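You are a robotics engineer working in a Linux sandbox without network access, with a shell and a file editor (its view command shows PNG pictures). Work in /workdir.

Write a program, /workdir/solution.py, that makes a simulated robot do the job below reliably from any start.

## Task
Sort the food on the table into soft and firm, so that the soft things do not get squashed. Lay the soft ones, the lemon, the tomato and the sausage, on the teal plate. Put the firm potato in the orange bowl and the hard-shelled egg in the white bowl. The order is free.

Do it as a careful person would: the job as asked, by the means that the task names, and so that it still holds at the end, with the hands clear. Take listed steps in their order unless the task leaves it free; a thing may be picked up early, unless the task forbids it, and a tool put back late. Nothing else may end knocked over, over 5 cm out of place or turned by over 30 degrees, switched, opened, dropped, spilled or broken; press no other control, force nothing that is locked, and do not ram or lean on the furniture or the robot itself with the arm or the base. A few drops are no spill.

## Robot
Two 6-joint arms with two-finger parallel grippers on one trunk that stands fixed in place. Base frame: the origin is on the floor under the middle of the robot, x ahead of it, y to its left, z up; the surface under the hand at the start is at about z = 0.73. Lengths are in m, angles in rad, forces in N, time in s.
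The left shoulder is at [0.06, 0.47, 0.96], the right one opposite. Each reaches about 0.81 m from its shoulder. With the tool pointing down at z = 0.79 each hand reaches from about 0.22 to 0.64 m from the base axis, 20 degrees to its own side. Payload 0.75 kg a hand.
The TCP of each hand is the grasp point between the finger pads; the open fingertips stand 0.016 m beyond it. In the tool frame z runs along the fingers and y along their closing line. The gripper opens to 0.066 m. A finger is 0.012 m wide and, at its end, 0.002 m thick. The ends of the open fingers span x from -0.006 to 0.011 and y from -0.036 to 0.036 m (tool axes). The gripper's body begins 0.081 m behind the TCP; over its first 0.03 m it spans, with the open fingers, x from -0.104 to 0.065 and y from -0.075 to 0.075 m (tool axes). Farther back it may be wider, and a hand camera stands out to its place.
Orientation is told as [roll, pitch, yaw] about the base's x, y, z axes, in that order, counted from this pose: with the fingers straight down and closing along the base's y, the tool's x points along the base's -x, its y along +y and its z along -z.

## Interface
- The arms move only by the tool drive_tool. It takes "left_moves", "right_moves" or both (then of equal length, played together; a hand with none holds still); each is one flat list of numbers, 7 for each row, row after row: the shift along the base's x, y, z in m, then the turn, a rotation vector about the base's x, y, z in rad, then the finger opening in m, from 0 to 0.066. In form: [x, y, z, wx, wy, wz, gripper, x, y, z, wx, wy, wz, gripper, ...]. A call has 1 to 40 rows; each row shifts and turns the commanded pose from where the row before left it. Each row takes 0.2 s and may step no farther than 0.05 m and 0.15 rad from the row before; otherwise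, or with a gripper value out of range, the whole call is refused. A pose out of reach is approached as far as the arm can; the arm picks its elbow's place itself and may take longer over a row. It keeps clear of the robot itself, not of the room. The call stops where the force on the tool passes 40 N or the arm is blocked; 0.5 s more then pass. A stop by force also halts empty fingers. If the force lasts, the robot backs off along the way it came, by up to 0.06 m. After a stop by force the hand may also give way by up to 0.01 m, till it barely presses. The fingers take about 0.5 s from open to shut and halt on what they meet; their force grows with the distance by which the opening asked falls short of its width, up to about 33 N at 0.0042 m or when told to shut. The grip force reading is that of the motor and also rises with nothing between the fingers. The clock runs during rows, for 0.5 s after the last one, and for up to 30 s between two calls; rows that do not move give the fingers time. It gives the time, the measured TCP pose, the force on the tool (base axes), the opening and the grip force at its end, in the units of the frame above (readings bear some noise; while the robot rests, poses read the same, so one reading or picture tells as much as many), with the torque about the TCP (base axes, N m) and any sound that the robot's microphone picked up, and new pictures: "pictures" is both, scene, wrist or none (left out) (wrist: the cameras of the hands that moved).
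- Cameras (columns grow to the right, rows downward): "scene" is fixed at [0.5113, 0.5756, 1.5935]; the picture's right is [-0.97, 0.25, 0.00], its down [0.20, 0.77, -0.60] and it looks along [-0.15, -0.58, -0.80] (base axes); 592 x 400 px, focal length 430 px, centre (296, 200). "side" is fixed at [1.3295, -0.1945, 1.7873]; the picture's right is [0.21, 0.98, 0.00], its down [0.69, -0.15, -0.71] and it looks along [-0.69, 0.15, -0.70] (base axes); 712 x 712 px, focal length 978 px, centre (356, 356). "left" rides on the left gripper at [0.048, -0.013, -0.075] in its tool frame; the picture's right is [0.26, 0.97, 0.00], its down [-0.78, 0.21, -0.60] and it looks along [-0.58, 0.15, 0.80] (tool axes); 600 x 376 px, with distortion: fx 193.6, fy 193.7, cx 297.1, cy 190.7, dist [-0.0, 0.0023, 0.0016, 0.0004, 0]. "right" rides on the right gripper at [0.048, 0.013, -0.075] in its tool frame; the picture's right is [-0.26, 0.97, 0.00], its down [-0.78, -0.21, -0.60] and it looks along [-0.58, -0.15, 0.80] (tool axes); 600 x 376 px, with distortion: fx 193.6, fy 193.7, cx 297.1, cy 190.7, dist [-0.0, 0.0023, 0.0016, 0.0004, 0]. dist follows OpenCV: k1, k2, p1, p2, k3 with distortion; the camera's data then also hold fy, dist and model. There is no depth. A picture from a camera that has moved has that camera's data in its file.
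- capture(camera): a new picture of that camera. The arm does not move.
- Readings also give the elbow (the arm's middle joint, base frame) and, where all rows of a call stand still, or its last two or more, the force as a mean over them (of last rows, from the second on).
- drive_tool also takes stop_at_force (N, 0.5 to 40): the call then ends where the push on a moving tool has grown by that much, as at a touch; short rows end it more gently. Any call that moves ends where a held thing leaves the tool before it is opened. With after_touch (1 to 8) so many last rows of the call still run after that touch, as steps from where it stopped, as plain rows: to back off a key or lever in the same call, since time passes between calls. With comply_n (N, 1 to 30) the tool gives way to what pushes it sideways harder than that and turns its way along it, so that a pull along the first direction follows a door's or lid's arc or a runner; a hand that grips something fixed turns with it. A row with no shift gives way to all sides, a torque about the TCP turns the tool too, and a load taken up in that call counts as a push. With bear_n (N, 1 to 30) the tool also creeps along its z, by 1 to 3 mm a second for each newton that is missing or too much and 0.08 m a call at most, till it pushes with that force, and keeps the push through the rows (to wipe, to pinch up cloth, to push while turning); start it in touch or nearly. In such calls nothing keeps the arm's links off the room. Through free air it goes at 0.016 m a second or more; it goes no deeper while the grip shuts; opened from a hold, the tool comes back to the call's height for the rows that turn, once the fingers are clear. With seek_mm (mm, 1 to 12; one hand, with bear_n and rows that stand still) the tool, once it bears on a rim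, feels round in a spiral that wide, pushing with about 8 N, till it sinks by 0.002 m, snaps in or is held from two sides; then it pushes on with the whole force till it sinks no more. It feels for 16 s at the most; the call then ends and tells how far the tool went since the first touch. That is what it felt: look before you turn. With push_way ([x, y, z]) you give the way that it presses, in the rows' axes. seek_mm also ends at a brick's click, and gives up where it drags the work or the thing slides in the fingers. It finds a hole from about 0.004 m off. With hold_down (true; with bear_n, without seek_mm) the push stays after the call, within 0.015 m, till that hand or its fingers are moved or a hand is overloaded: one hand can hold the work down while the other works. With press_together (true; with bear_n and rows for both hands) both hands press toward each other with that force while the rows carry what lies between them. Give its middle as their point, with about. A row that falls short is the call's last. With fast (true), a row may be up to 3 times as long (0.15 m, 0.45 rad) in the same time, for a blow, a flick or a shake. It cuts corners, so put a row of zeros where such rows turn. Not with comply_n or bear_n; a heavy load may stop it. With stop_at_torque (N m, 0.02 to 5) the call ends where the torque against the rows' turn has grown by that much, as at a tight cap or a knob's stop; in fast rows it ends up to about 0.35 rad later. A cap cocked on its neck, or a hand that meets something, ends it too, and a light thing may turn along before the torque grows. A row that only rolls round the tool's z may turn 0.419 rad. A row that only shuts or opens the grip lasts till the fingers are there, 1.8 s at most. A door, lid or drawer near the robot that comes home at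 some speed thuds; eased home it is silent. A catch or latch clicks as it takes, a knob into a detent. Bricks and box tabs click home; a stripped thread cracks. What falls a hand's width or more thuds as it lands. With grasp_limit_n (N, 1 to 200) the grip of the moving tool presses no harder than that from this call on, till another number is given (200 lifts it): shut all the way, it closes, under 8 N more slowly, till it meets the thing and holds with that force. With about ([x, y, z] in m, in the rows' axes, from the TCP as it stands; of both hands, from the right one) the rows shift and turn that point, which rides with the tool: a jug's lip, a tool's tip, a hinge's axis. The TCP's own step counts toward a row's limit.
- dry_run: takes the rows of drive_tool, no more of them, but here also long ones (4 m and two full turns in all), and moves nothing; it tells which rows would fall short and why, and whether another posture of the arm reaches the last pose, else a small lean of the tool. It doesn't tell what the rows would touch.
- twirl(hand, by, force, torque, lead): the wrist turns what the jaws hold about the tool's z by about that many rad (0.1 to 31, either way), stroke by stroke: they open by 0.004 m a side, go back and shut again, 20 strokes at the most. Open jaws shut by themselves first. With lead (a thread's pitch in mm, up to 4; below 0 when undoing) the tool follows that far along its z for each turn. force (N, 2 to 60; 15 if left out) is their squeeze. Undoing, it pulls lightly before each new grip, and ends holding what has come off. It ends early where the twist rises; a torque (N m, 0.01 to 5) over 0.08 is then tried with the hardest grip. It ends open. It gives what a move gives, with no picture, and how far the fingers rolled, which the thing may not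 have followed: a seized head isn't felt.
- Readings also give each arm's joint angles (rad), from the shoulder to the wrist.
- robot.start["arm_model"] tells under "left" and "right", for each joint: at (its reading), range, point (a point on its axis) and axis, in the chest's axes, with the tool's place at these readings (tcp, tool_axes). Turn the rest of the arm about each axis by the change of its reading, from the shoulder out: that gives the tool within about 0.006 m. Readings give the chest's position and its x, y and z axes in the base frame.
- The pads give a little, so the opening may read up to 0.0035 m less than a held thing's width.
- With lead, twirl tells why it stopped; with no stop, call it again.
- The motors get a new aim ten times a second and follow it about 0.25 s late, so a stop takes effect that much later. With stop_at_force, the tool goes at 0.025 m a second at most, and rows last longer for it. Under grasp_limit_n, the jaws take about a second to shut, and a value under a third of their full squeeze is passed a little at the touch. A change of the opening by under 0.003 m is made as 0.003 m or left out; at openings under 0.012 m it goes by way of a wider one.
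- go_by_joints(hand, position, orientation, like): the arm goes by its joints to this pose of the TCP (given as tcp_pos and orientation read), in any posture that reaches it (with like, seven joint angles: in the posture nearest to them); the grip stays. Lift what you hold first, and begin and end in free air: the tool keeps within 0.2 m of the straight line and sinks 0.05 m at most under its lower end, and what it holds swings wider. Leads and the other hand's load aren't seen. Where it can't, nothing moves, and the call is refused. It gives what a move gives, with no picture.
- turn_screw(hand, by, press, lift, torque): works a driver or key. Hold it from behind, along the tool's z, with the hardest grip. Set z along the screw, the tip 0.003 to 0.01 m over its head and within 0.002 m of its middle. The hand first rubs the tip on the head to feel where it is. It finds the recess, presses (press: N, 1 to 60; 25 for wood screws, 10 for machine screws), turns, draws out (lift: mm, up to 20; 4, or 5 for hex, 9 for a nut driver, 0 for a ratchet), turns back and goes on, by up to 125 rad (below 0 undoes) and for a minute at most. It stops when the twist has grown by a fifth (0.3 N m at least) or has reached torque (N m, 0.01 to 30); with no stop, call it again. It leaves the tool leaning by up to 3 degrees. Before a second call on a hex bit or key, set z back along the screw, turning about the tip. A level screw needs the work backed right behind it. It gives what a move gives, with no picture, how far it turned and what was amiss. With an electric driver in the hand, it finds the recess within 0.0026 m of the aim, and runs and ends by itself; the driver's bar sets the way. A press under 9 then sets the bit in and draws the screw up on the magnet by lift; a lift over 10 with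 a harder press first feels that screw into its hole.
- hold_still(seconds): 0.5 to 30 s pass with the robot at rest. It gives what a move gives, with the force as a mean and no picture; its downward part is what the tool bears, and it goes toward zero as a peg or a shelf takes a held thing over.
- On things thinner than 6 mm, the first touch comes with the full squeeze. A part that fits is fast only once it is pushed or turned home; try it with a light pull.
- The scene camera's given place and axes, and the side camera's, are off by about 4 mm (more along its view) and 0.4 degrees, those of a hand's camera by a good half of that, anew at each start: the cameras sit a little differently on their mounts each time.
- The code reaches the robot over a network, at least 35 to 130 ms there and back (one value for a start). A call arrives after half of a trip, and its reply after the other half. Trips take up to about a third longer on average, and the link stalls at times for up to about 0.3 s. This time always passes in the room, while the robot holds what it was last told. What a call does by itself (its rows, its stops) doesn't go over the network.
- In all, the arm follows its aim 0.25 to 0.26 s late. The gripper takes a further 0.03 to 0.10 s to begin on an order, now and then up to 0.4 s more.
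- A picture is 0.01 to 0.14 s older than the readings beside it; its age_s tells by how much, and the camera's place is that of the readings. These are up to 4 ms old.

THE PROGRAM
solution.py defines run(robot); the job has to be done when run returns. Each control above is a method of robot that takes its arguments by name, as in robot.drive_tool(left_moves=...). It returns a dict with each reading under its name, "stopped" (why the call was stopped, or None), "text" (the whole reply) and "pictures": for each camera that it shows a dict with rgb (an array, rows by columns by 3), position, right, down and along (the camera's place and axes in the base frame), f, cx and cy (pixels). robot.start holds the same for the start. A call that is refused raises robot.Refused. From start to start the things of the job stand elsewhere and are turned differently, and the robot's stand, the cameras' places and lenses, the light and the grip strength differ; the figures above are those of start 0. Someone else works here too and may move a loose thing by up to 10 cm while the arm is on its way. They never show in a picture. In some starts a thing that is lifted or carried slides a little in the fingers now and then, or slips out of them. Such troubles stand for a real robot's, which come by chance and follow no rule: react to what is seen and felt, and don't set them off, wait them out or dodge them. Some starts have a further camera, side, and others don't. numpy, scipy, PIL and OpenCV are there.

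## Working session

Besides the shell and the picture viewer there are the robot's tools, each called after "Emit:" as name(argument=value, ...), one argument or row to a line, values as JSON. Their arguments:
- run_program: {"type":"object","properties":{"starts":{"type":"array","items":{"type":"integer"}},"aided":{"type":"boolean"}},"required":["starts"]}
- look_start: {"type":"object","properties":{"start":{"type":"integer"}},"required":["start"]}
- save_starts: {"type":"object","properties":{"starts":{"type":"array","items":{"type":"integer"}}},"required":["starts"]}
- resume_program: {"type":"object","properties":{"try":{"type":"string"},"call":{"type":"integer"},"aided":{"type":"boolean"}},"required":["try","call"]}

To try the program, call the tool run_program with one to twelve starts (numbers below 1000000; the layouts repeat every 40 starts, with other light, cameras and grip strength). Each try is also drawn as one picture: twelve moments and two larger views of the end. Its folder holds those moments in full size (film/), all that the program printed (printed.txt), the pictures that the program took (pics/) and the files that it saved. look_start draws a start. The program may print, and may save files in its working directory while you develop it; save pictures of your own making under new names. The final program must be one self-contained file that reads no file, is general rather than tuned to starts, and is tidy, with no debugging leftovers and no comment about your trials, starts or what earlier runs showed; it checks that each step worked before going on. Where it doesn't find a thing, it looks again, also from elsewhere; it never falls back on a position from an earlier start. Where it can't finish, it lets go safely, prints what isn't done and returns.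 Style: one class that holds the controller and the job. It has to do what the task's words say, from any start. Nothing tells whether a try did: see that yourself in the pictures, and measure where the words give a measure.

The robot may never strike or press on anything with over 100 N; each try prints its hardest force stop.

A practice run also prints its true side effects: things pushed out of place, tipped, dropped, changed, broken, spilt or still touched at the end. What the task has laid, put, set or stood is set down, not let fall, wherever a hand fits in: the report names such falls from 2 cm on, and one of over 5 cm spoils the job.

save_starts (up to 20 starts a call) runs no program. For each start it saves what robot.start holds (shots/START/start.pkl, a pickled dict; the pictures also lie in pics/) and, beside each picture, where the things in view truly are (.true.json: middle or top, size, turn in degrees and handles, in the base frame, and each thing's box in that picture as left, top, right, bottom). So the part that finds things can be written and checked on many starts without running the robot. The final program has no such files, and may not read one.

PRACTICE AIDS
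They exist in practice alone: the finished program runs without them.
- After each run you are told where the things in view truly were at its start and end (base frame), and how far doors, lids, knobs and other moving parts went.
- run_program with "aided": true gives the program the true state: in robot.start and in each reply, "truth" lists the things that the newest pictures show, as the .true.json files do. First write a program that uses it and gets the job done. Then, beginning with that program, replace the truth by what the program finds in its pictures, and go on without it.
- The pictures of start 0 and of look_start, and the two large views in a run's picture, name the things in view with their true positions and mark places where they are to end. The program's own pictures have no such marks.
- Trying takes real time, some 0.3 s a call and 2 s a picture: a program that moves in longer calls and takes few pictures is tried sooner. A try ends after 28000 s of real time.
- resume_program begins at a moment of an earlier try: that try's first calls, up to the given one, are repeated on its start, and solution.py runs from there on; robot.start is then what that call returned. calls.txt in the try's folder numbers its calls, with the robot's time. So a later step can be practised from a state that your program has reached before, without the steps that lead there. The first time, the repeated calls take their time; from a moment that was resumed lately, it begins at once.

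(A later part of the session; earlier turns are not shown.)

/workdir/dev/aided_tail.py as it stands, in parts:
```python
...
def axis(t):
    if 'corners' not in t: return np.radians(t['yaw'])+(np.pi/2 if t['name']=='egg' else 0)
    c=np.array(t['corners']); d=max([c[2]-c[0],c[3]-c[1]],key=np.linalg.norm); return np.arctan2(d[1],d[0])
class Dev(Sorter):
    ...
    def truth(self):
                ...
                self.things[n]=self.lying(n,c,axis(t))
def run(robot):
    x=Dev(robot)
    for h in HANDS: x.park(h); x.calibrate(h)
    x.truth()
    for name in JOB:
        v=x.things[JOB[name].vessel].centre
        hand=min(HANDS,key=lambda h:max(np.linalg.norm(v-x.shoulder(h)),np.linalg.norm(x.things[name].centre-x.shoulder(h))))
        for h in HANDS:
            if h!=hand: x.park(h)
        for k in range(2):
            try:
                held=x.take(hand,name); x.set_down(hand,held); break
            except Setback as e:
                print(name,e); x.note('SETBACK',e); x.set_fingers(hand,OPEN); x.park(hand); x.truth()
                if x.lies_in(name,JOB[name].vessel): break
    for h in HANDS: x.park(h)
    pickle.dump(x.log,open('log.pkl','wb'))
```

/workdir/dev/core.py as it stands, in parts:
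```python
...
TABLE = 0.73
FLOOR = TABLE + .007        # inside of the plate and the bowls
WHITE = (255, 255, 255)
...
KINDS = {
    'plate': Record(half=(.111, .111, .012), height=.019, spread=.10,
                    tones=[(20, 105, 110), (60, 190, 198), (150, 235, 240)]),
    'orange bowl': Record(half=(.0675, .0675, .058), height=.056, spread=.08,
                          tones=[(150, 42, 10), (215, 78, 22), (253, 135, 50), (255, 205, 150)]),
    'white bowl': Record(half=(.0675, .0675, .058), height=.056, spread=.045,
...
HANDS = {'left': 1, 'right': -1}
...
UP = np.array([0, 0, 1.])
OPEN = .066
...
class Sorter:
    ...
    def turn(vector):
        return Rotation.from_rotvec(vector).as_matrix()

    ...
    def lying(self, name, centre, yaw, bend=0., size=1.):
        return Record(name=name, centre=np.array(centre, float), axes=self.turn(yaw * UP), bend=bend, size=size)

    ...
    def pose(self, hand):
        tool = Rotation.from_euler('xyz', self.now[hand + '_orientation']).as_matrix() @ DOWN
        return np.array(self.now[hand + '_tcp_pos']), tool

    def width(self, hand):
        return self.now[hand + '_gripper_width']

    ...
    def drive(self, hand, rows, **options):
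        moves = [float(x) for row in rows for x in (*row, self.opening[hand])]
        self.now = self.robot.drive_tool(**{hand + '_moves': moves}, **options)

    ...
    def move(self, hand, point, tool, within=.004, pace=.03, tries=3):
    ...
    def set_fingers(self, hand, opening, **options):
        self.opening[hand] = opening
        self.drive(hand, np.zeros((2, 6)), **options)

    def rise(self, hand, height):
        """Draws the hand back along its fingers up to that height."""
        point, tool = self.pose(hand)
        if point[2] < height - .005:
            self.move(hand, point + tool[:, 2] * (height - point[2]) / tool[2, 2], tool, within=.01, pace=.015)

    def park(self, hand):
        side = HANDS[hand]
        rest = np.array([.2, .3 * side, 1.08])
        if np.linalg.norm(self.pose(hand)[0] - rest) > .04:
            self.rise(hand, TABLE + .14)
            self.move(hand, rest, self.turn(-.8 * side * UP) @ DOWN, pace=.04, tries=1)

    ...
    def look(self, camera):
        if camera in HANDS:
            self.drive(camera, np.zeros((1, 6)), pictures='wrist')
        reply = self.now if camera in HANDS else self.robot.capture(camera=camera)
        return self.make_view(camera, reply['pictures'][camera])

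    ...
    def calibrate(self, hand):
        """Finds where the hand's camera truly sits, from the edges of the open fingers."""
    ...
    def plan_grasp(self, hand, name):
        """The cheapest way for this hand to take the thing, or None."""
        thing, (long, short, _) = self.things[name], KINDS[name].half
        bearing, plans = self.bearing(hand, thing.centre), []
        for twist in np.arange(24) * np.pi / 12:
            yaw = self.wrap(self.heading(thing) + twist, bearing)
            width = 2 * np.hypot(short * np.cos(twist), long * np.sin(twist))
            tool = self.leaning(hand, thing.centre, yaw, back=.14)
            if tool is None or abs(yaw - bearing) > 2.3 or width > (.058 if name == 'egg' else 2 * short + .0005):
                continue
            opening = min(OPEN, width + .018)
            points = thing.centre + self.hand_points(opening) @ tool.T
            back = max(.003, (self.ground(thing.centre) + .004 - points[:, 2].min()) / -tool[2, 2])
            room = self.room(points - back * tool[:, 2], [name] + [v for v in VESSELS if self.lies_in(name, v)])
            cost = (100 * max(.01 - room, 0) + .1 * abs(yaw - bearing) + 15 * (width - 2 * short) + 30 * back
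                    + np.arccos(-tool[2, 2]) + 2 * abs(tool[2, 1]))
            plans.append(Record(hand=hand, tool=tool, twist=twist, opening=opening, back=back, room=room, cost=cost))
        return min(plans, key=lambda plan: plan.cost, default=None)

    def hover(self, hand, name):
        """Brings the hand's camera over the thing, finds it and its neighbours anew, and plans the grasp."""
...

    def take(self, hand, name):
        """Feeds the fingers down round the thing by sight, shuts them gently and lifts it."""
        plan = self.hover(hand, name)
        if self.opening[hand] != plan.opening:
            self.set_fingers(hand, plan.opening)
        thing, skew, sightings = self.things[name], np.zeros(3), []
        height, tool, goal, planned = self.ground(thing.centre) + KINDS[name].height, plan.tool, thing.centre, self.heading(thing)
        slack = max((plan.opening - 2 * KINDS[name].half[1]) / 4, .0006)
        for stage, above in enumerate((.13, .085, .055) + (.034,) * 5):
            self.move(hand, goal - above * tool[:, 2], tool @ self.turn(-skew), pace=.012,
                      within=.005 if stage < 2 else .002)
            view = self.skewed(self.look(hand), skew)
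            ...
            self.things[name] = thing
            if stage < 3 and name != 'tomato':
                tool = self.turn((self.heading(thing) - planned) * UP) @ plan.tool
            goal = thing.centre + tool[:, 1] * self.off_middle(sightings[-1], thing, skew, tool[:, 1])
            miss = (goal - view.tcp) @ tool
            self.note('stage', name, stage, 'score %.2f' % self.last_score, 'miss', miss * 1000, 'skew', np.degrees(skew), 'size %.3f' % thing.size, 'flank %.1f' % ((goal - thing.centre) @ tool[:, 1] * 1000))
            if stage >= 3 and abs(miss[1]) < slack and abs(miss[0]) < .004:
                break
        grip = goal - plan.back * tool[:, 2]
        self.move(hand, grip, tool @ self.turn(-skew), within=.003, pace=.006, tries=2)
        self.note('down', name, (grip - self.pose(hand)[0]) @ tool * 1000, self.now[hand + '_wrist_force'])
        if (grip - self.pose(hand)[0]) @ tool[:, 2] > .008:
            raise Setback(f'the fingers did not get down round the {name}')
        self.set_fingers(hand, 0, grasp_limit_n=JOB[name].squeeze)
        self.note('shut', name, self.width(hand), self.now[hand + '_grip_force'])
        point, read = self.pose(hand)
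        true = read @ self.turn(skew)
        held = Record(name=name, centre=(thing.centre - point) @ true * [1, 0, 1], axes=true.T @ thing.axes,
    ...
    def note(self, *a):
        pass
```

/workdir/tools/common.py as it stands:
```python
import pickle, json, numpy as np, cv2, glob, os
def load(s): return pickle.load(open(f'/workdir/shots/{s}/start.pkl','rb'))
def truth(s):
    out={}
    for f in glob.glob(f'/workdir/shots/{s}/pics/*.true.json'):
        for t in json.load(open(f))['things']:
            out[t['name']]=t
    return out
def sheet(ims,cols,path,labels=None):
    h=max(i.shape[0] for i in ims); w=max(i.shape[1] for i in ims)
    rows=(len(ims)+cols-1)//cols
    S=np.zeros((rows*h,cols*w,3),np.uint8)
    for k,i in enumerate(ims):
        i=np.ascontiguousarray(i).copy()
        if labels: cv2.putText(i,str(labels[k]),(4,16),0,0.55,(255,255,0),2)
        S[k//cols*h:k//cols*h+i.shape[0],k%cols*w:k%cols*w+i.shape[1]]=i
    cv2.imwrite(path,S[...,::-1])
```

```bash
cd /workdir; cat runs/012_start1/notes.txt; grep -n -i "stop" runs/012_start1/calls.txt | cut -c1-300 | head; head -5 runs/012_start1/calls.txt | cut -c1-300
```

```text
32 stage egg 0 score 0.45 miss [  0.8  -1.4 131.2] skew [ 0.1 -0.2 -0. ] size 0.986 flank 0.3
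34 stage egg 1 score 0.50 miss [-3.6  2.6 81.2] skew [-0.1 -1.2 -0. ] size 0.980 flank 0.3
37 stage egg 2 score 0.43 miss [-0.4 -1.1 54.1] skew [ 0.2 -1.7  0.1] size 0.977 flank 0.3
39 stage egg 3 score 0.51 miss [-0.7  0.2 32.2] skew [ 0.4 -1.7  0.1] size 0.975 flank 0.1
41 down egg [-0.5  1.4 -1.2] [4.0, 3.7, 6.6]
44 shut egg 0.041 6.5
54 held egg [-0.9  0.   1.1] [-4.7 -1.3  5.7] size 0.998
54 vessel score 0.69 [-2.4  0.7  0.1] [ 0.3 -0.5 -0. ]
54 release egg [ 0.6 -0.2  0.8] tilt 1 lift 3.5 room 100.0
60 at [-0.2 -1.   1.3] 0.041 [-28.1, -12.8, 2.3]
67 after egg score 0.61 [-1.   2.  -3.2]
74 stage potato 0 score 0.73 miss [ -1.2  -0.4 130. ] skew [-0.1 -0.1 -0. ] size 1.018 flank 0.4
76 stage potato 1 score 0.56 miss [ 2.6 -4.7 84.9] skew [1.4 1.3 0. ] size 1.019 flank 0.1
81 stage potato 2 score 0.59 miss [-0.4 -0.7 54.6] skew [1.7 1.3 0. ] size 1.020 flank 0.1
83 stage potato 3 score 0.63 miss [-0.4 -1.6 33.9] skew [ 1.9  1.4 -0. ] size 1.019 flank 0.2
85 stage potato 4 score 0.59 miss [ 0.  -1.3 33.5] skew [ 1.9  1.3 -0. ] size 1.019 flank 0.2
87 stage potato 5 score 0.68 miss [ 0.9  0.7 34.3] skew [2.  1.3 0. ] size 1.019 flank -0.0
90 stage potato 6 score 0.58 miss [-0.3  0.5 33.7] skew [2.  1.3 0. ] size 1.019 flank 0.1
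92 down potato [-0.7 -0.7  1.9] [2.6, 3.8, 5.4]
93 shut potato 0.0648 10.3
104 held potato [-0.7 -0.   3.9] [1.4 0.8 1.7] size 1.000
104 vessel score 0.61 [ 4.8 -5.1 -1. ] [-0.1  0.3  0. ]
104 release potato [ 0.6 -0.   0.8] tilt 40 lift 12.2 room 50.0
112 at [ 0.8 -0.3  1.9] 0.0644 [-25.4, -19.2, 6.0]
119 after potato score 0.38 [-10.  -13.  -10.8]
130 stage tomato 0 score 0.46 miss [  0.4   0.6 127.2] skew [-0.  0.  0.] size 1.013 flank 0.7
132 stage tomato 1 score 0.49 miss [-2.6  6.2 85.5] skew [-2.7 -0.8  0. ] size 1.016 flank 1.3
134 stage tomato 2 score 0.42 miss [-1.9  1.1 55.8] skew [-3.3 -2.2  0.1] size 1.027 flank 0.6
138 stage tomato 3 score 0.28 miss [-2.6 -0.3 32.6] skew [-3.2 -2.5  0.1] size 1.038 flank 0.4
140 down tomato [1.4 0.3 1.9] [2.5, -4.3, 5.6]
142 shut tomato 0.0635 3.6
150 held tomato [ 1.3 -0.   3.5] [ 1.9 -0.9  0.9] size 1.001
150 vessel score 0.58 [-19.4   2.1  -0. ] [-1.1 -0.4  0.1]
150 release tomato [0.6 0.2 0.8] tilt 13 lift 3.6 room 95.6
160 at [-1.5  1.7  0.5] 0.0635 [-26.1, 15.1, 0.6]
166 after tomato score 0.17 None
166 SETBACK the tomato is not seen where it was set down
176 stage tomato 0 score 0.54 miss [ -1.2   0.1 126. ] skew [ 0.2  0.3 -0. ] size 1.001 flank 0.2
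179 stage tomato 1 score 0.58 miss [-4.2  8.1 80.6] skew [-1.9 -0.1  0. ] size 1.004 flank 1.6
183 stage tomato 2 score 0.63 miss [-3.2 -1.2 53.5] skew [-2.2 -1.3  0.1] size 1.010 flank 0.3
185 stage tomato 3 score 0.57 miss [-0.7  1.  32.2] skew [-2.3 -1.5  0.1] size 1.017 flank 0.4
187 stage tomato 4 score 0.56 miss [ 0.4  0.6 34.1] skew [-2.4 -1.6  0.1] size 1.023 flank 0.4
190 down tomato [-2.9 -1.  -2.5] [-6.9, 13.3, 3.5]
192 shut tomato 0.0538 4.0
201 held tomato [-2.3 -0.   0.8] [-1.3 -1.3 -4.2] size 1.002
201 vessel score 0.56 [-23.2   2.9  -0.2] [-0.7 -0.7  0. ]
201 release tomato [0.6 0.2 0.8] tilt 11 lift 3.5 room 89.5
207 at [ 0.5 -0.3  0.3] 0.0538 [1.7, -2.2, 3.1]
214 after tomato score 0.48 [ 2.  -7.  -1.8]
220 stage lemon 0 score 0.76 miss [ -2.3   2.7 126. ] skew [ 0. -0. -0.] size 1.017 flank -0.0
222 stage lemon 1 score 0.76 miss [-7.2  6.8 84.8] skew [-2.8 -2.   0. ] size 1.023 flank 0.2
224 stage lemon 2 score 0.68 miss [-3.1 -2.9 54.3] skew [-2.3 -3.1  0.2] size 1.028 flank -0.1
226 stage lemon 3 score 0.63 miss [ 0.5 -1.2 33. ] skew [-2.1 -3.2  0.2] size 1.030 flank -0.0
229 down lemon [-3.4 -0.4 -3.5] [-17.2, 17.1, 3.8]
231 shut lemon 0.0547 3.6
241 held lemon [-3.3  0.  -0.8] [-2.1 -0.2 -4.5] size 1.001
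241 vessel score 0.38 [17.2 -4.5  0.7] [-0.3  0.3  0.1]
241 release lemon [0.6 0.2 0.8] tilt 18 lift 4.3 room 15.7
250 at [-2.6  1.  -2.5] 0.0547 [-16.1, 6.2, -3.3]
256 after lemon score 0.78 [  5.  -10.   -8.4]
265 stage sausage 0 score 0.71 miss [  0.9   0.3 129.1] skew [ 0. -0.  0.] size 1.017 flank -0.4
268 stage sausage 1 score 0.62 miss [-0.  10.4 84.5] skew [-3.7  0.4  0. ] size 1.024 flank -0.2
271 stage sausage 2 score 0.69 miss [-1.6 -1.5 55.1] skew [-3.8 -0.6  0.1] size 1.032 flank -0.3
273 stage sausage 3 score 0.68 miss [ 0.3 -0.9 34.5] skew [-3.5 -0.6  0.2] size 1.036 flank -0.6
275 down sausage [-2.1  1.  -0.9] [3.8, -1.5, 4.9]
278 shut sausage 0.0169 3.0
279 SETBACK the sausage is not between the fingers
294 stage sausage 0 score 0.62 miss [ -0.3   2.  129.6] skew [ 0.1  0.3 -0. ] size 1.019 flank -0.0
296 stage sausage 1 score 0.63 miss [-1.1 11.9 84.3] skew [-3.6  0.9  0. ] size 1.025 flank 0.1
300 stage sausage 2 score 0.68 miss [-2.3 -0.7 54.3] skew [-3.7 -0.1  0.1] size 1.031 flank -0.2
302 stage sausage 3 score 0.60 miss [-0.3 -2.3 33.8] skew [-3.5 -0.4  0.2] size 1.035 flank -0.5
305 down sausage [-2.5  1.9 -1.4] [-13.7, 8.1, 6.8]
308 shut sausage 0.0137 3.8
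308 SETBACK the sausage is not between the fingers
1 2.6 s drive_tool
2 3.4 s drive_tool
3 5.7 s drive_tool
4 6.5 s drive_tool
5 6.6 s capture
```

View /workdir/runs/012_start1/film.png

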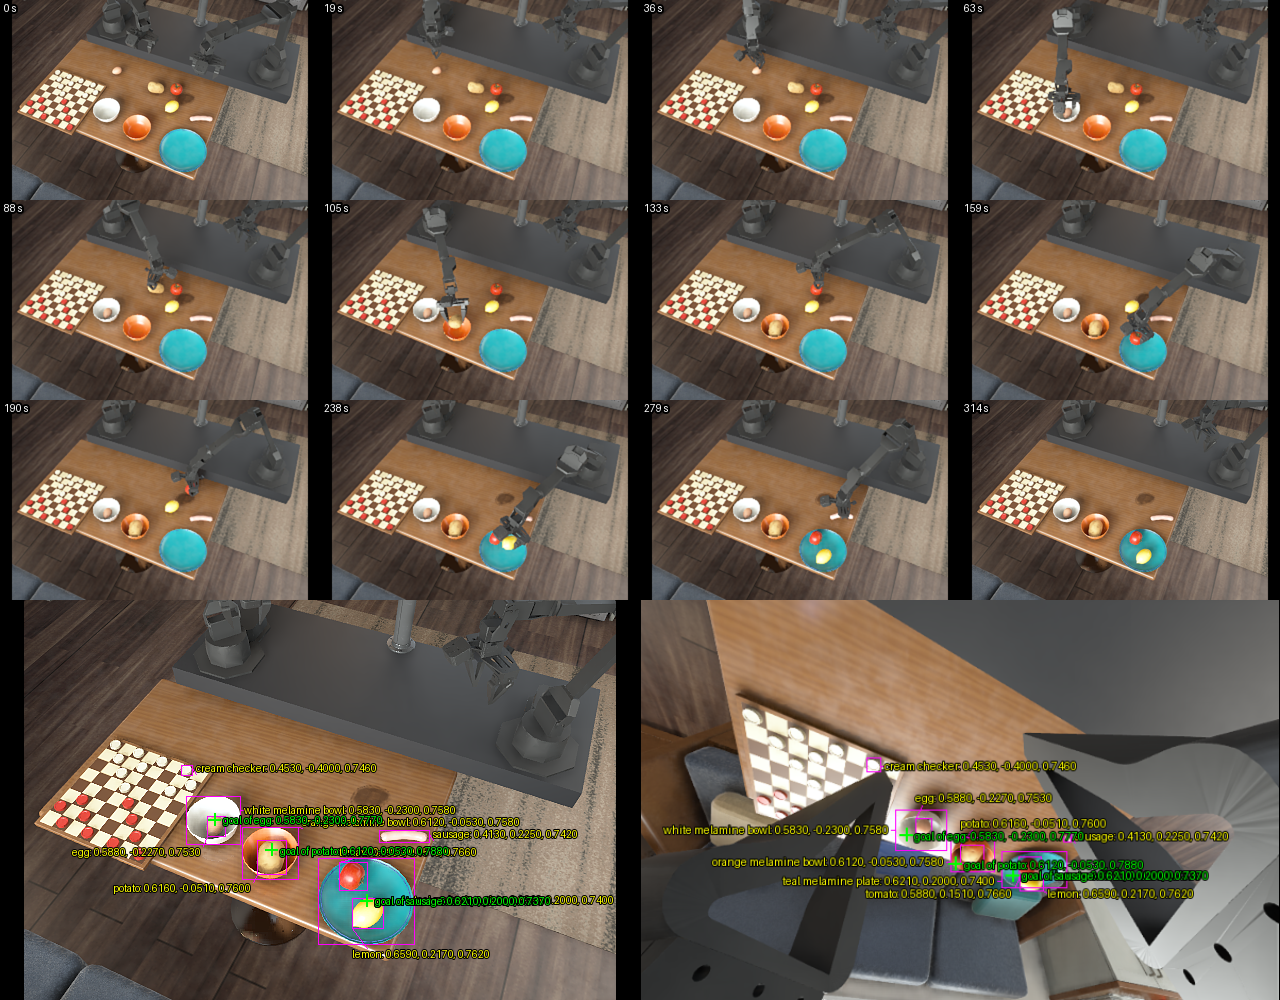

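```bash
cd /workdir; cat > tools/show.py <<'E'
import sys; sys.path.insert(0,'/workdir/tools')
from common import *
# show.py run t0-t1,t0-t1 cols [scale]
L=pickle.load(open(glob.glob(f'/workdir/runs/{sys.argv[1]}*/log.pkl')[0],'rb')); ims=[];lab=[]
spans=[[float(x) for x in s.split('-')] for s in sys.argv[2].split(',')]; k=float(sys.argv[4]) if len(sys.argv)>4 else .7
for c,r in L:
    if any(a<=r['t']<=b for a,b in spans) and c in r['pictures']:
        im=r['pictures'][c]['rgb']; kk=k*600/im.shape[1] if im.shape[0]<500 else k*376/im.shape[0]
        ims.append(cv2.resize(im,None,fx=kk,fy=kk,interpolation=cv2.INTER_AREA)); lab.append('%s %.0f'%(c,r['t']))
sheet(ims,int(sys.argv[3]),'/workdir/view/a.png',lab)
E
python3 tools/show.py 012_start1 103-120,137-167,200-215,240-257,272-274,301-303 3; ls runs/012_start1/film; python3 - <<'E'
import pickle
L=pickle.load(open('/workdir/runs/012_start1/log.pkl','rb'))
for c,r in L:
    if r['stopped']: print(r['t'],r['stopped'],r['text'][:600])
    if 160<r['t']<177: print(r['t'],[(t['name'],t['centre']) for t in r.get('truth',[]) if 'tom' in t['name']])
E
sed -n 100,125p runs/012_start1/calls.txt | tr '\n' ';'
```

```text
00_0s.png
01_19s.png
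02_36s.png
03_63s.png
04_88s.png
05_105s.png
06_133s.png
07_159s.png
08_190s.png
09_238s.png
10_279s.png
11_314s.png
166.3 [('tomato', [0.571, 0.162, 0.877])]
174.2 [('tomato', [0.272, 0.117, 0.762])]
176.3 [('tomato', [0.272, 0.117, 0.762])]
100 145.4 s drive_tool;101 149.6 s drive_tool;102 150.4 s drive_tool;103 152.3 s drive_tool;104 153.3 s drive_tool;105 154.3 s drive_tool;106 156.8 s drive_tool;107 158.6 s drive_tool;108 159.8 s drive_tool;109 160.8 s drive_tool;110 162.6 s drive_tool;111 164.6 s drive_tool;112 165.5 s drive_tool;113 166.3 s drive_tool;114 167.3 s drive_tool;115 170.5 s drive_tool;116 170.5 s capture;117 170.6 s capture;118 173.4 s drive_tool;119 174.2 s drive_tool;120 175.5 s drive_tool;121 176.3 s drive_tool;122 178.0 s drive_tool;123 178.7 s drive_tool;124 180.2 s drive_tool;125 181.2 s drive_tool;
```

View /workdir/view/a.png

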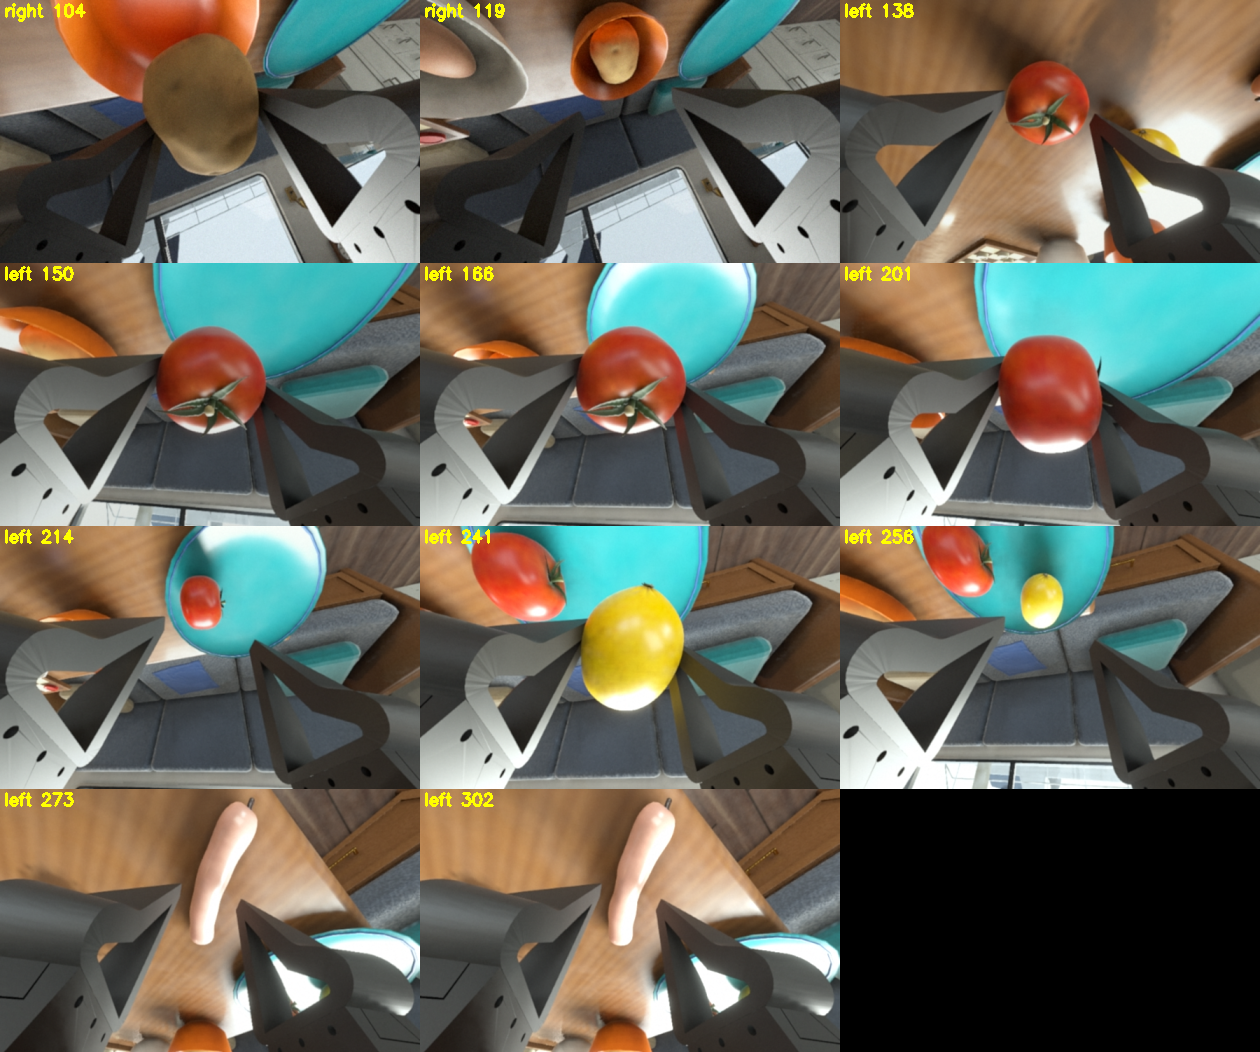

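```bash
cd /workdir; python3 - <<'E'
s=open('dev/core.py').read()
s=s.replace('''    def take(self, hand, name):
        """Feeds the fingers down round the thing by sight, shuts them gently and lifts it."""
        plan = self.hover(hand, name)
''','''    def approach(self, hand, name, plan):
        """Feeds the fingers down by sight till they stand just over the thing's flanks."""
''')
s=s.replace('''                break
        grip = goal - plan.back''','''                break
        return goal, tool, skew

    def take(self, hand, name):
        """Shuts the fingers gently on the thing and lifts it."""
        plan = self.hover(hand, name)
        goal, tool, skew = self.approach(hand, name, plan)
        thing = self.things[name]
        grip = goal - plan.back''')
s=s.replace("np.arccos(-tool[2, 2]) + 2 * abs","np.hypot(*tool[:2, 2]) + 2 * abs").replace("FLOOR = TABLE + .007","FLOOR = TABLE + .004")
open('dev/core.py','w').write(s)
t=open('dev/aided_tail.py').read()
open('dev/dev_base.py','w').write(t[:t.index('def run(robot)')])
E
cat > dev/exp1.py <<'E'
def run(robot):
    x=Dev(robot)
    for h in HANDS: x.park(h); x.calibrate(h)
    x.truth()
    def tz(h,name):
        x.look(h); t=[t for t in x.now['truth'] if t['name']==name]
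        return np.array(t[0]['centre']) if t else np.zeros(3)
    def trial(h,name,back,dx,dyaw,force,shut=0):
        x.truth1(h,name)
        plan=x.plan_grasp(h,name); plan.tool=x.turn(dyaw*UP)@plan.tool
        x.move(h,x.things[name].centre-.13*plan.tool[:,2],plan.tool)
        goal,tool,skew=x.approach(h,name,plan); R=tool@x.turn(-skew)
        c0=tz(h,name); p=goal-back*tool[:,2]+dx*tool[:,0]
        x.move(h,p,R,within=.002,pace=.006); c1=tz(h,name); p1=x.pose(h)[0]
        x.set_fingers(h,shut,grasp_limit_n=force); w=[x.width(h)]; f=x.now[h+'_grip_force']
        x.move(h,p+.025*UP,R,pace=.008); c2=tz(h,name); rise=x.pose(h)[0][2]-p1[2]; w.append(x.width(h))
        x.drive(h,np.zeros((20,6))); c3=tz(h,name); w.append(x.width(h))
        x.move(h,p+.001*UP,R,within=.002,pace=.005); x.set_fingers(h,plan.opening); w.append(x.width(h))
        x.move(h,p+.015*UP,R,pace=.005,tries=1); c4=tz(h,name)
        x.note('TRIAL',name,'back %.0f dx %.0f yaw %.1f F %.1f/%.1f'%(back*1e3,dx*1e3,dyaw,force,f),'tcp z %.1f'%((p1[2]-TABLE)*1e3),'w',np.array(w)*1e3,'pushed',(c1-c0)*1e3,'lift %.0f'%(rise*1e3),'thing %.0f %.0f'%((c2-c1)[2]*1e3,(c3-c1)[2]*1e3),'after',(c4-c0)*1e3)
        if c4[2]-c0[2]>.005: x.note('TRIAL stuck'); return False
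        x.rise(h,TABLE+.12); return True
    def truth1(h,name):
        x.look(h)
        for t in x.now['truth']:
            if t['name']==name: c=np.array(t['centre']); c[2]=TABLE+KINDS[name].height; x.things[name]=x.lying(name,c,axis(t))
    x.truth1=truth1
    try:
        h='left'; x.hover(h,'sausage'); x.set_fingers(h,.042)
        for F,dx in((1,0),(1.5,0),(2.5,0)): trial(h,'sausage',.008,dx,0,F)
        x.set_fingers(h,OPEN); x.hover(h,'tomato')
        for back,dyaw in((.028,0),(.024,0),(.020,0),(.020,.8),(.016,.8),(.016,0),(.012,0),(.008,.4),(.003,.8)):
            if not trial(h,'tomato',back,0,dyaw,3): break
    except Setback as e: print(e)
    pickle.dump(x.log,open('log.pkl','wb'))
E
cat dev/core.py dev/dev_base.py dev/exp1.py > solution.py
```

```text
(no output)
```

Emit:
run_program(
  starts=[2],
  aided=true,
)

```text
start 2: the program ran to its end; ended at 295 s after 237 calls; force stops 0; side effects: tomato is still touched; picture: runs/013_start2/film.png
truly, at the start (base frame, m): lemon middle [0.32, 0.187, 0.758]; teal melamine plate middle [0.6, 0.267, 0.74], turned 180.0 degrees; tomato middle [0.438, 0.107, 0.756]; sausage middle [0.4, 0.296, 0.742]; potato middle [0.356, -0.002, 0.756], turned -30.0 degrees; orange melamine bowl middle [0.57, 0.067, 0.758], turned 180.0 degrees; egg middle [0.374, -0.25, 0.749], turned 95.0 degrees; white melamine bowl middle [0.57, -0.093, 0.758], turned 180.0 degrees; cream checker middle [0.48, -0.223, 0.746], turned -168.0 degrees; cream checker middle [0.44, -0.263, 0.746], turned -118.0 degrees; cream checker middle [0.52, -0.263, 0.746], turned -171.0 degrees; cream checker middle [0.44, -0.343, 0.746], turned -119.0 degrees
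truly, at the end (base frame, m): lemon middle [0.32, 0.187, 0.758]; teal melamine plate middle [0.6, 0.267, 0.74], turned 180.0 degrees; tomato middle [0.431, 0.11, 0.77]; sausage middle [0.395, 0.294, 0.742]; potato middle [0.356, -0.002, 0.756], turned -30.0 degrees; orange melamine bowl middle [0.57, 0.067, 0.758], turned 180.0 degrees; egg middle [0.374, -0.25, 0.749], turned 95.0 degrees; white melamine bowl middle [0.57, -0.093, 0.758], turned 180.0 degrees; cream checker middle [0.48, -0.223, 0.746], turned -168.0 degrees; cream checker middle [0.44, -0.263, 0.746], turned -118.0 degrees; cream checker middle [0.52, -0.263, 0.746], turned -171.0 degrees; cream checker middle [0.44, -0.343, 0.746], turned -119.0 degrees; cream checker middle [0.44, -0.423, 0.746], turned -100.0 degrees; red checker middle [0.72, -0.223, 0.746], turned -107.0 degrees
```

```bash
cd /workdir; grep TRIAL runs/013_start2/notes.txt
```

```text
47 TRIAL sausage back 8 dx 0 yaw 0.0 F 1.0/0.2 tcp z 20.3 w [20.4 20.4 20.4 42.6] pushed [0. 0. 0.] lift 25 thing 16 17 after [-6.  2.  0.]
85 TRIAL sausage back 8 dx 0 yaw 0.0 F 1.5/1.7 tcp z 20.6 w [18.6 18.6 18.3 41.4] pushed [0. 0. 0.] lift 22 thing 14 14 after [-1. -2.  0.]
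117 TRIAL sausage back 8 dx 0 yaw 0.0 F 2.5/1.2 tcp z 19.6 w [17.7 14.7 14.7 41.7] pushed [0. 0. 0.] lift 26 thing 19 19 after [ 2. -2.  0.]
156 TRIAL tomato back 28 dx 0 yaw 0.0 F 3.0/1.8 tcp z 55.7 w [56.4 55.2 55.2 66. ] pushed [0. 0. 0.] lift 23 thing 22 24 after [-3.  1.  0.]
191 TRIAL tomato back 24 dx 0 yaw 0.0 F 3.0/1.9 tcp z 52.0 w [60.9 60.9 60.9 65.7] pushed [0. 0. 0.] lift 26 thing 26 29 after [-3.  3.  0.]
226 TRIAL tomato back 20 dx 0 yaw 0.0 F 3.0/3.2 tcp z 49.0 w [61.5 61.5 61.5 66. ] pushed [0. 0. 0.] lift 21 thing 21 24 after [-1.  0.  0.]
259 TRIAL tomato back 20 dx 0 yaw 0.8 F 3.0/3.1 tcp z 48.3 w [62.1 62.1 62.1 66. ] pushed [0. 1. 0.] lift 24 thing 24 26 after [-1. -1.  0.]
295 TRIAL tomato back 16 dx 0 yaw 0.8 F 3.0/3.1 tcp z 42.9 w [64.5 64.2 64.2 64.2] pushed [0. 2. 1.] lift 25 thing 25 28 after [ 1.  0. 14.]
295 TRIAL stuck
```

```bash
cd /workdir; python3 - <<'E'
import pickle
L=pickle.load(open('/workdir/runs/012_start1/log.pkl','rb'))
for c,r in L:
    if 100<r['t']<177: print(r['t'],c,r[c+'_gripper_width'],r[c+'_grip_force'])
L=pickle.load(open('/workdir/runs/013_start2/log.pkl','rb'))
for c,r in L[-4:]: print(r['t'],c,r[c+'_gripper_width'],r[c+'_grip_force'])
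print(r['text'][:900])
E
python3 tools/show.py 013_start2 25-33,44-48,84-86,116-118,140-146,176-181,293-296 4 .6; tail -14 runs/013_start2/calls.txt | tr '\n' ';'
```

```text
103.9 right 0.0644 10.3
119.1 right 0.0659 0.1
126.5 left 0.0659 0.1
129.6 left 0.0659 0.0
132.0 left 0.0659 0.1
134.2 left 0.0659 0.0
138.2 left 0.0659 0.1
150.4 left 0.0635 3.3
166.3 left 0.0635 3.6
174.2 left 0.0659 0.0
176.3 left 0.0659 0.0
278.1 left 0.066 0.1
282.5 left 0.0642 2.6
287.9 left 0.0642 2.5
295.4 left 0.0642 2.6
t: 295.4
left_tcp_pos: [0.4309, 0.1106, 0.7868]
left_orientation: [0.016, -0.002, 0.082]
left_wrist_force: [2.7, -1.2, -9.4]
left_mean force: [1.05, -1.85, -9.74]
left_torque: [-0.14, -0.27, -0.04]
left_gripper_width: 0.0642
left_grip_force: 2.6
left_joint angles: [0.773, 0.787, 0.0, 1.279, -0.012, 1.086, 0.86]
left_elbow: [0.2419, 0.2921, 1.1288]
right_tcp_pos: [0.1986, -0.3013, 1.0914]
right_orientation: [0.025, -0.014, 0.798]
right_wrist_force: [-0.5, 0.4, -1.0]
right_mean force: [-0.12, 0.11, -0.25]
right_torque: [-0.01, 0.0, 0.0]
right_gripper_width: 0.066
right_grip_force: 0.1
right_joint angles: [0.86, -0.469, 0.0, 1.918, 0.024, 1.677, 0.065]
right_elbow: [0.0058, -0.5331, 1.2551]
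left joints allow a turn about the tool's z of: [3.84, -2.094]
chest position: [0.0001, -0.0001, 0.96]
chest axes: [[1.0, 0.0, 0.0], [0.0, 1.0, 0.0], [0.0, 0.0, 1.0]]
224 277.3 s drive_tool;225 278.1 s drive_tool;226 279.2 s drive_tool;227 280.8 s drive_tool;228 281.8 s drive_tool;229 282.5 s drive_tool;230 287.1 s drive_tool;231 287.9 s drive_tool;232 289.8 s drive_tool;233 290.8 s drive_tool;234 291.7 s drive_tool;235 293.1 s drive_tool;236 294.5 s drive_tool;237 295.4 s drive_tool;
```

View /workdir/view/a.png

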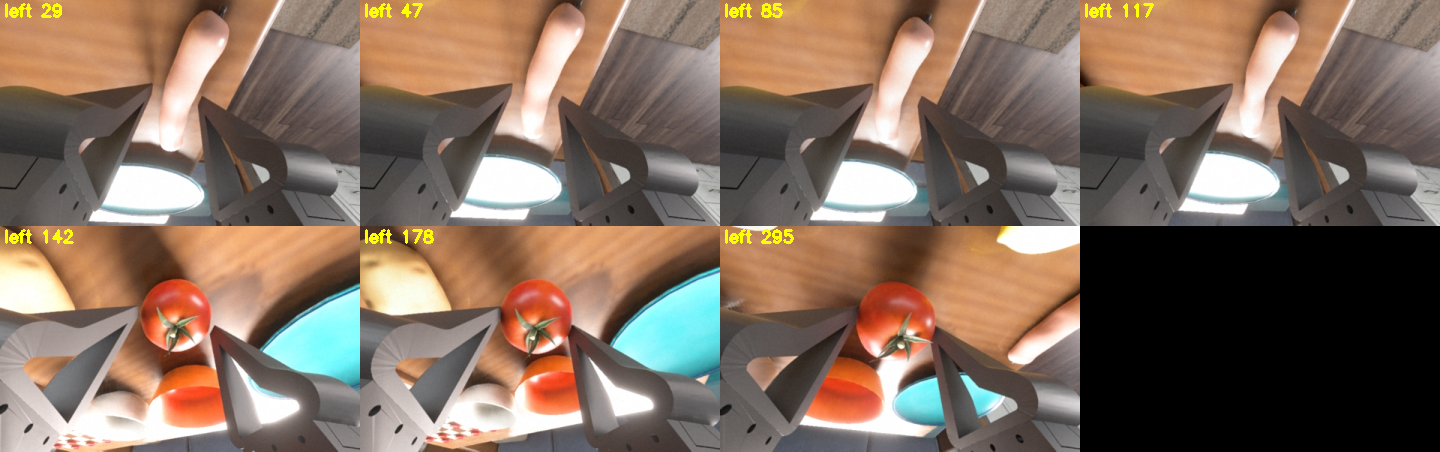

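```bash
cd /workdir; python3 - <<'E'
import sys; sys.path.insert(0,'/workdir/tools')
from common import *
ims=[];lab=[]
for run,ts in(('013_start2',(29,47,67,85,99,117)),('012_start1',(273,302))):
    L=pickle.load(open(f'/workdir/runs/{run}/log.pkl','rb'))
    for t in ts:
        c,r=min(L,key=lambda x:abs(x[1]['t']-t)); ims.append(cv2.resize(r['pictures'][c]['rgb'][10:260,250:390],None,fx=1.5,fy=1.5)); lab.append('%.0f'%r['t'])
        print(r['t'],[t for t in r['truth'] if t['name']=='sausage'])
sheet(ims,8,'view/a.png',lab)
E
```

```text
29.2 [{'name': 'sausage', 'centre': [0.4, 0.296, 0.742], 'corners': [[0.456, 0.29, 0.744], [0.452, 0.308, 0.742], [0.34, 0.307, 0.741], [0.342, 0.298, 0.744]], 'top_z': 0.754}]
47.3 [{'name': 'sausage', 'centre': [0.394, 0.298, 0.742], 'corners': [[0.45, 0.292, 0.744], [0.446, 0.31, 0.743], [0.334, 0.309, 0.742], [0.336, 0.299, 0.744]], 'top_z': 0.754}]
68.1 [{'name': 'sausage', 'centre': [0.394, 0.298, 0.742], 'corners': [[0.45, 0.292, 0.744], [0.446, 0.31, 0.743], [0.334, 0.309, 0.742], [0.336, 0.299, 0.744]], 'top_z': 0.754}]
84.7 [{'name': 'sausage', 'centre': [0.393, 0.296, 0.742], 'corners': [[0.449, 0.292, 0.744], [0.445, 0.309, 0.743], [0.333, 0.307, 0.742], [0.335, 0.297, 0.744]], 'top_z': 0.754}]
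97.8 [{'name': 'sausage', 'centre': [0.393, 0.296, 0.742], 'corners': [[0.449, 0.292, 0.744], [0.445, 0.31, 0.743], [0.333, 0.307, 0.742], [0.335, 0.297, 0.744]], 'top_z': 0.754}]
117.4 [{'name': 'sausage', 'centre': [0.395, 0.294, 0.742], 'corners': [[0.452, 0.29, 0.743], [0.454, 0.3, 0.74], [0.336, 0.304, 0.74], [0.337, 0.294, 0.742]], 'top_z': 0.755}]
272.8 [{'name': 'sausage', 'centre': [0.418, 0.223, 0.742], 'corners': [[0.437, 0.17, 0.744], [0.451, 0.181, 0.742], [0.401, 0.281, 0.741], [0.391, 0.269, 0.741]], 'top_z': 0.754}]
301.7 [{'name': 'sausage', 'centre': [0.413, 0.225, 0.742], 'corners': [[0.433, 0.172, 0.744], [0.447, 0.184, 0.743], [0.396, 0.284, 0.741], [0.388, 0.278, 0.743]], 'top_z': 0.755}]
```

View /workdir/view/a.png

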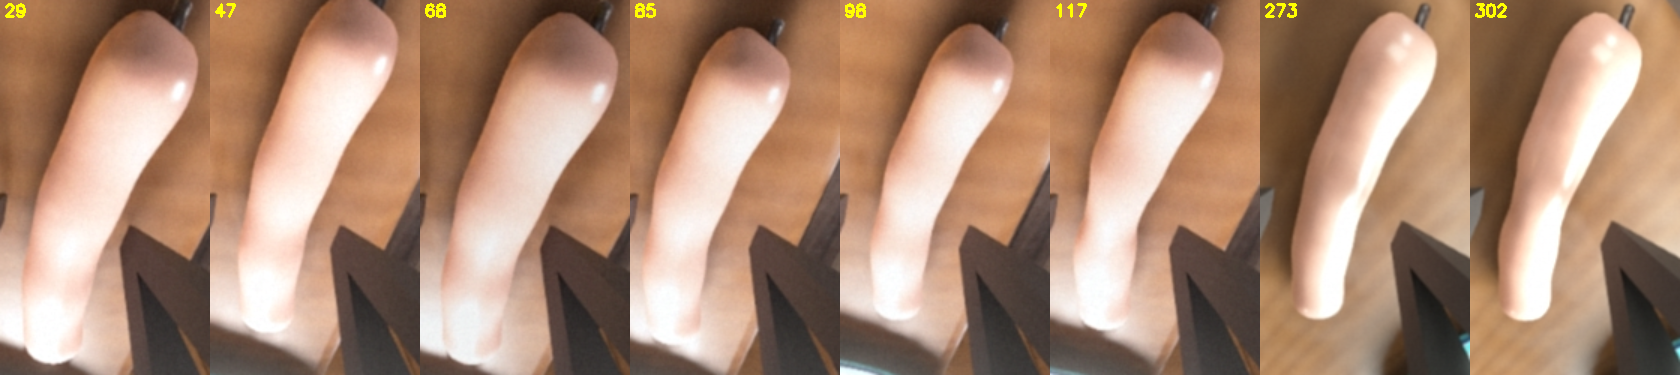

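```bash
cd /workdir; python3 - <<'E'
import sys; sys.path.insert(0,'/workdir/tools')
from common import *
ims=[];lab=[]
for run,ts in(('013_start2',(142,178,212,246,278,295)),('012_start1',(138,187,226,241,256))):
    L=pickle.load(open(f'/workdir/runs/{run}/log.pkl','rb'))
    for t in ts:
        c,r=min(L,key=lambda x:abs(x[1]['t']-t)); ims.append(cv2.resize(r['pictures'][c]['rgb'][60:260,210:390],None,fx=1.6,fy=1.6)); lab.append('%.0f'%r['t'])
        print(r['t'],[(t['centre'],t['top_z'],[round(float(np.linalg.norm(np.subtract(t['corners'][i],t['corners'][i+2]))),4) for i in(0,1)]) for t in r['truth'] if t['name']=='tomato'])
sheet(ims,6,'view/a.png',lab)
E
```

```text
142.1 [([0.438, 0.107, 0.756], 0.782, [0.0653, 0.0653])]
177.7 [([0.435, 0.108, 0.782], 0.808, [0.0644, 0.0658])]
210.9 [([0.432, 0.111, 0.756], 0.782, [0.0653, 0.0658])]
244.4 [([0.431, 0.112, 0.756], 0.781, [0.0657, 0.0658])]
278.1 [([0.43, 0.112, 0.757], 0.784, [0.066, 0.0657])]
295.4 [([0.431, 0.11, 0.77], 0.797, [0.066, 0.0662])]
138.2 [([0.3, 0.041, 0.756], 0.782, [0.0654, 0.0649])]
187.0 [([0.272, 0.117, 0.762], 0.795, [0.0658, 0.0659])]
226.3 [([0.588, 0.151, 0.766], 0.799, [0.0647, 0.0658])]
241.0 [([0.588, 0.151, 0.766], 0.799, [0.0647, 0.0658])]
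256.3 [([0.588, 0.151, 0.766], 0.799, [0.0647, 0.0658])]
```

View /workdir/view/a.png

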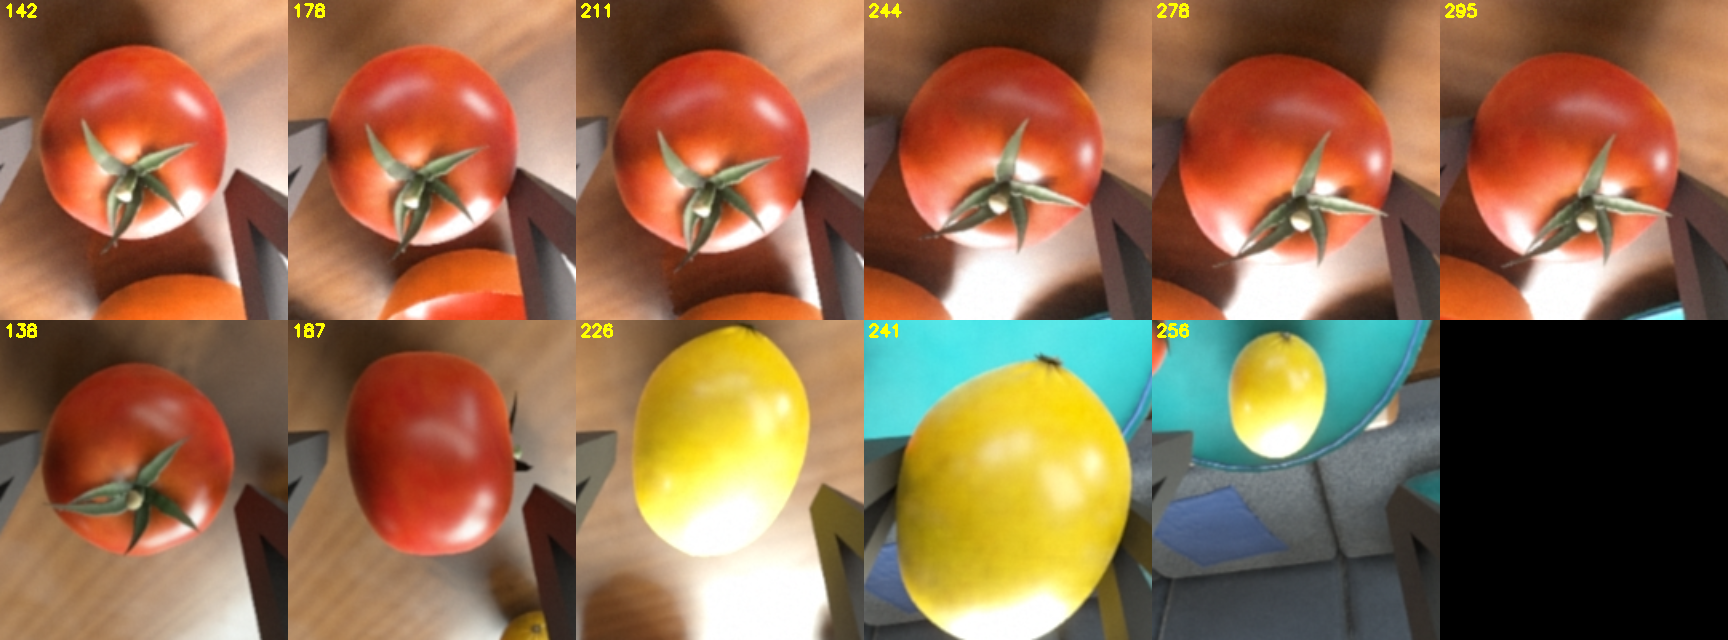

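```bash
cd /workdir; python3 - <<'E'
s=open('dev/exp1.py').read()
a=s.index("        h='left'; x.hover"); b=s.index("    except Setback")
s=s[:a]+"""        h='right'; x.hover(h,'potato')
        for back,dx in((.024,0),(.019,0),(.014,0),(.014,.012),(.014,-.012),(.004,0)):
            if not trial(h,'potato',back,dx,0,18): break
        x.park(h); h='left'; x.hover(h,'tomato')
        trial(h,'tomato',.012,0,0,3)
"""+s[b:]
s=s.replace("x.set_fingers(h,plan.opening); w.append(x.width(h))","""x.set_fingers(h,plan.opening); w.append(x.width(h))
        for F in(4,5,6,7):
            if x.width(h)>plan.opening-.001: break
            x.set_fingers(h,0,grasp_limit_n=F); w.append(x.width(h)); x.set_fingers(h,plan.opening); w.append(x.width(h))""")
open('dev/exp2.py','w').write(s)
E
cat dev/core.py dev/dev_base.py dev/exp2.py > solution.py
```

```text
(no output)
```

Emit:
run_program(
  starts=[7],
  aided=true,
)

```text
start 7: the program ran to its end; ended at 19 s after 16 calls; force stops 0; side effects: none; picture: runs/014_start7/film.png
truly, at the start (base frame, m): lemon middle [0.391, 0.06, 0.758]; teal melamine plate middle [0.615, 0.155, 0.74], turned 13.0 degrees; tomato middle [0.429, -0.102, 0.756]; sausage middle [0.377, 0.239, 0.742]; potato middle [0.455, -0.22, 0.756], turned 73.0 degrees; orange melamine bowl middle [0.593, -0.07, 0.758], turned 180.0 degrees; egg middle [0.32, -0.199, 0.749], turned -108.0 degrees; white melamine bowl middle [0.618, -0.241, 0.758], turned 97.0 degrees; cream checker middle [0.503, -0.36, 0.746], turned -168.0 degrees; cream checker middle [0.463, -0.4, 0.746], turned -118.0 degrees; cream checker middle [0.543, -0.4, 0.746], turned -171.0 degrees; cream checker middle [0.463, -0.48, 0.746], turned -119.0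 degrees; cream checker middle [0.503, -0.52, 0.746], turned -177.0 degrees; cream checker middle [0.463, -0.56, 0.746], turned -100.0 degrees; red checker middle [0.623, -0.48, 0.746], turned -106.0 degrees; red checker middle [0.663, -0.44, 0.746], turned -108.0 degrees
truly, at the end (base frame, m): lemon middle [0.391, 0.06, 0.758]; teal melamine plate middle [0.615, 0.155, 0.74], turned 13.0 degrees; tomato middle [0.429, -0.102, 0.756]; sausage middle [0.377, 0.239, 0.742]; potato middle [0.455, -0.22, 0.756], turned 73.0 degrees; orange melamine bowl middle [0.593, -0.07, 0.758], turned 180.0 degrees; egg middle [0.32, -0.199, 0.749], turned -108.0 degrees; white melamine bowl middle [0.618, -0.241, 0.758], turned 97.0 degrees; cream checker middle [0.503, -0.36, 0.746], turned -168.0 degrees; cream checker middle [0.463, -0.4, 0.746], turned -118.0 degrees; cream checker middle [0.543, -0.4, 0.746], turned -171.0 degrees; cream checker middle [0.463, -0.48, 0.746], turned -119.0 degrees; cream checker middle [0.503, -0.52, 0.746], turned -177.0 degrees; red checker middle [0.663, -0.44, 0.746], turned -108.0 degrees; red checker middle [0.703, -0.4, 0.746], turned -135.0 degrees; red checker middle [0.623, -0.48, 0.746], turned -106.0 degrees
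the potato was lost from sight
```

```bash
cd /workdir; grep TRIAL runs/014_start7/notes.txt
```

```text
(no output)
```

```bash
cd /workdir; cat runs/014_start7/notes.txt; python3 tools/show.py 014_start7 0-20 4 .6; python3 - <<'E'
import pickle
L=pickle.load(open('/workdir/runs/014_start7/log.pkl','rb'))
for c,r in L: print(r['t'],c,r[c+'_tcp_pos'],r[c+'_orientation'],[(t['centre']) for t in r['truth'] if t['name']=='potato'])
E
```

```text
16 stage potato 0 score 0.42 miss [  3.8  -2.4 132.2] skew [-0.2  0.5 -0. ] size 1.022 flank 0.2
3.4 left [0.2018, 0.2981, 1.0869] [-0.012, -0.007, -0.801] [[0.455, -0.22, 0.756]]
6.7 right [0.1991, -0.2992, 1.0852] [0.016, -0.005, 0.805] [[0.455, -0.22, 0.756]]
10.8 right [0.4537, -0.221, 0.8874] [0.018, 0.019, 1.285] [[0.455, -0.22, 0.756]]
11.7 right [0.4539, -0.221, 0.8875] [0.018, 0.019, 1.285] [[0.455, -0.22, 0.756]]
16.5 right [0.4551, -0.2203, 0.8894] [-0.005, -0.005, 1.272] [[0.455, -0.22, 0.756]]
19.0 right [0.4544, -0.2245, 0.844] [-0.009, -0.014, 1.04] [[0.455, -0.22, 0.756]]
```

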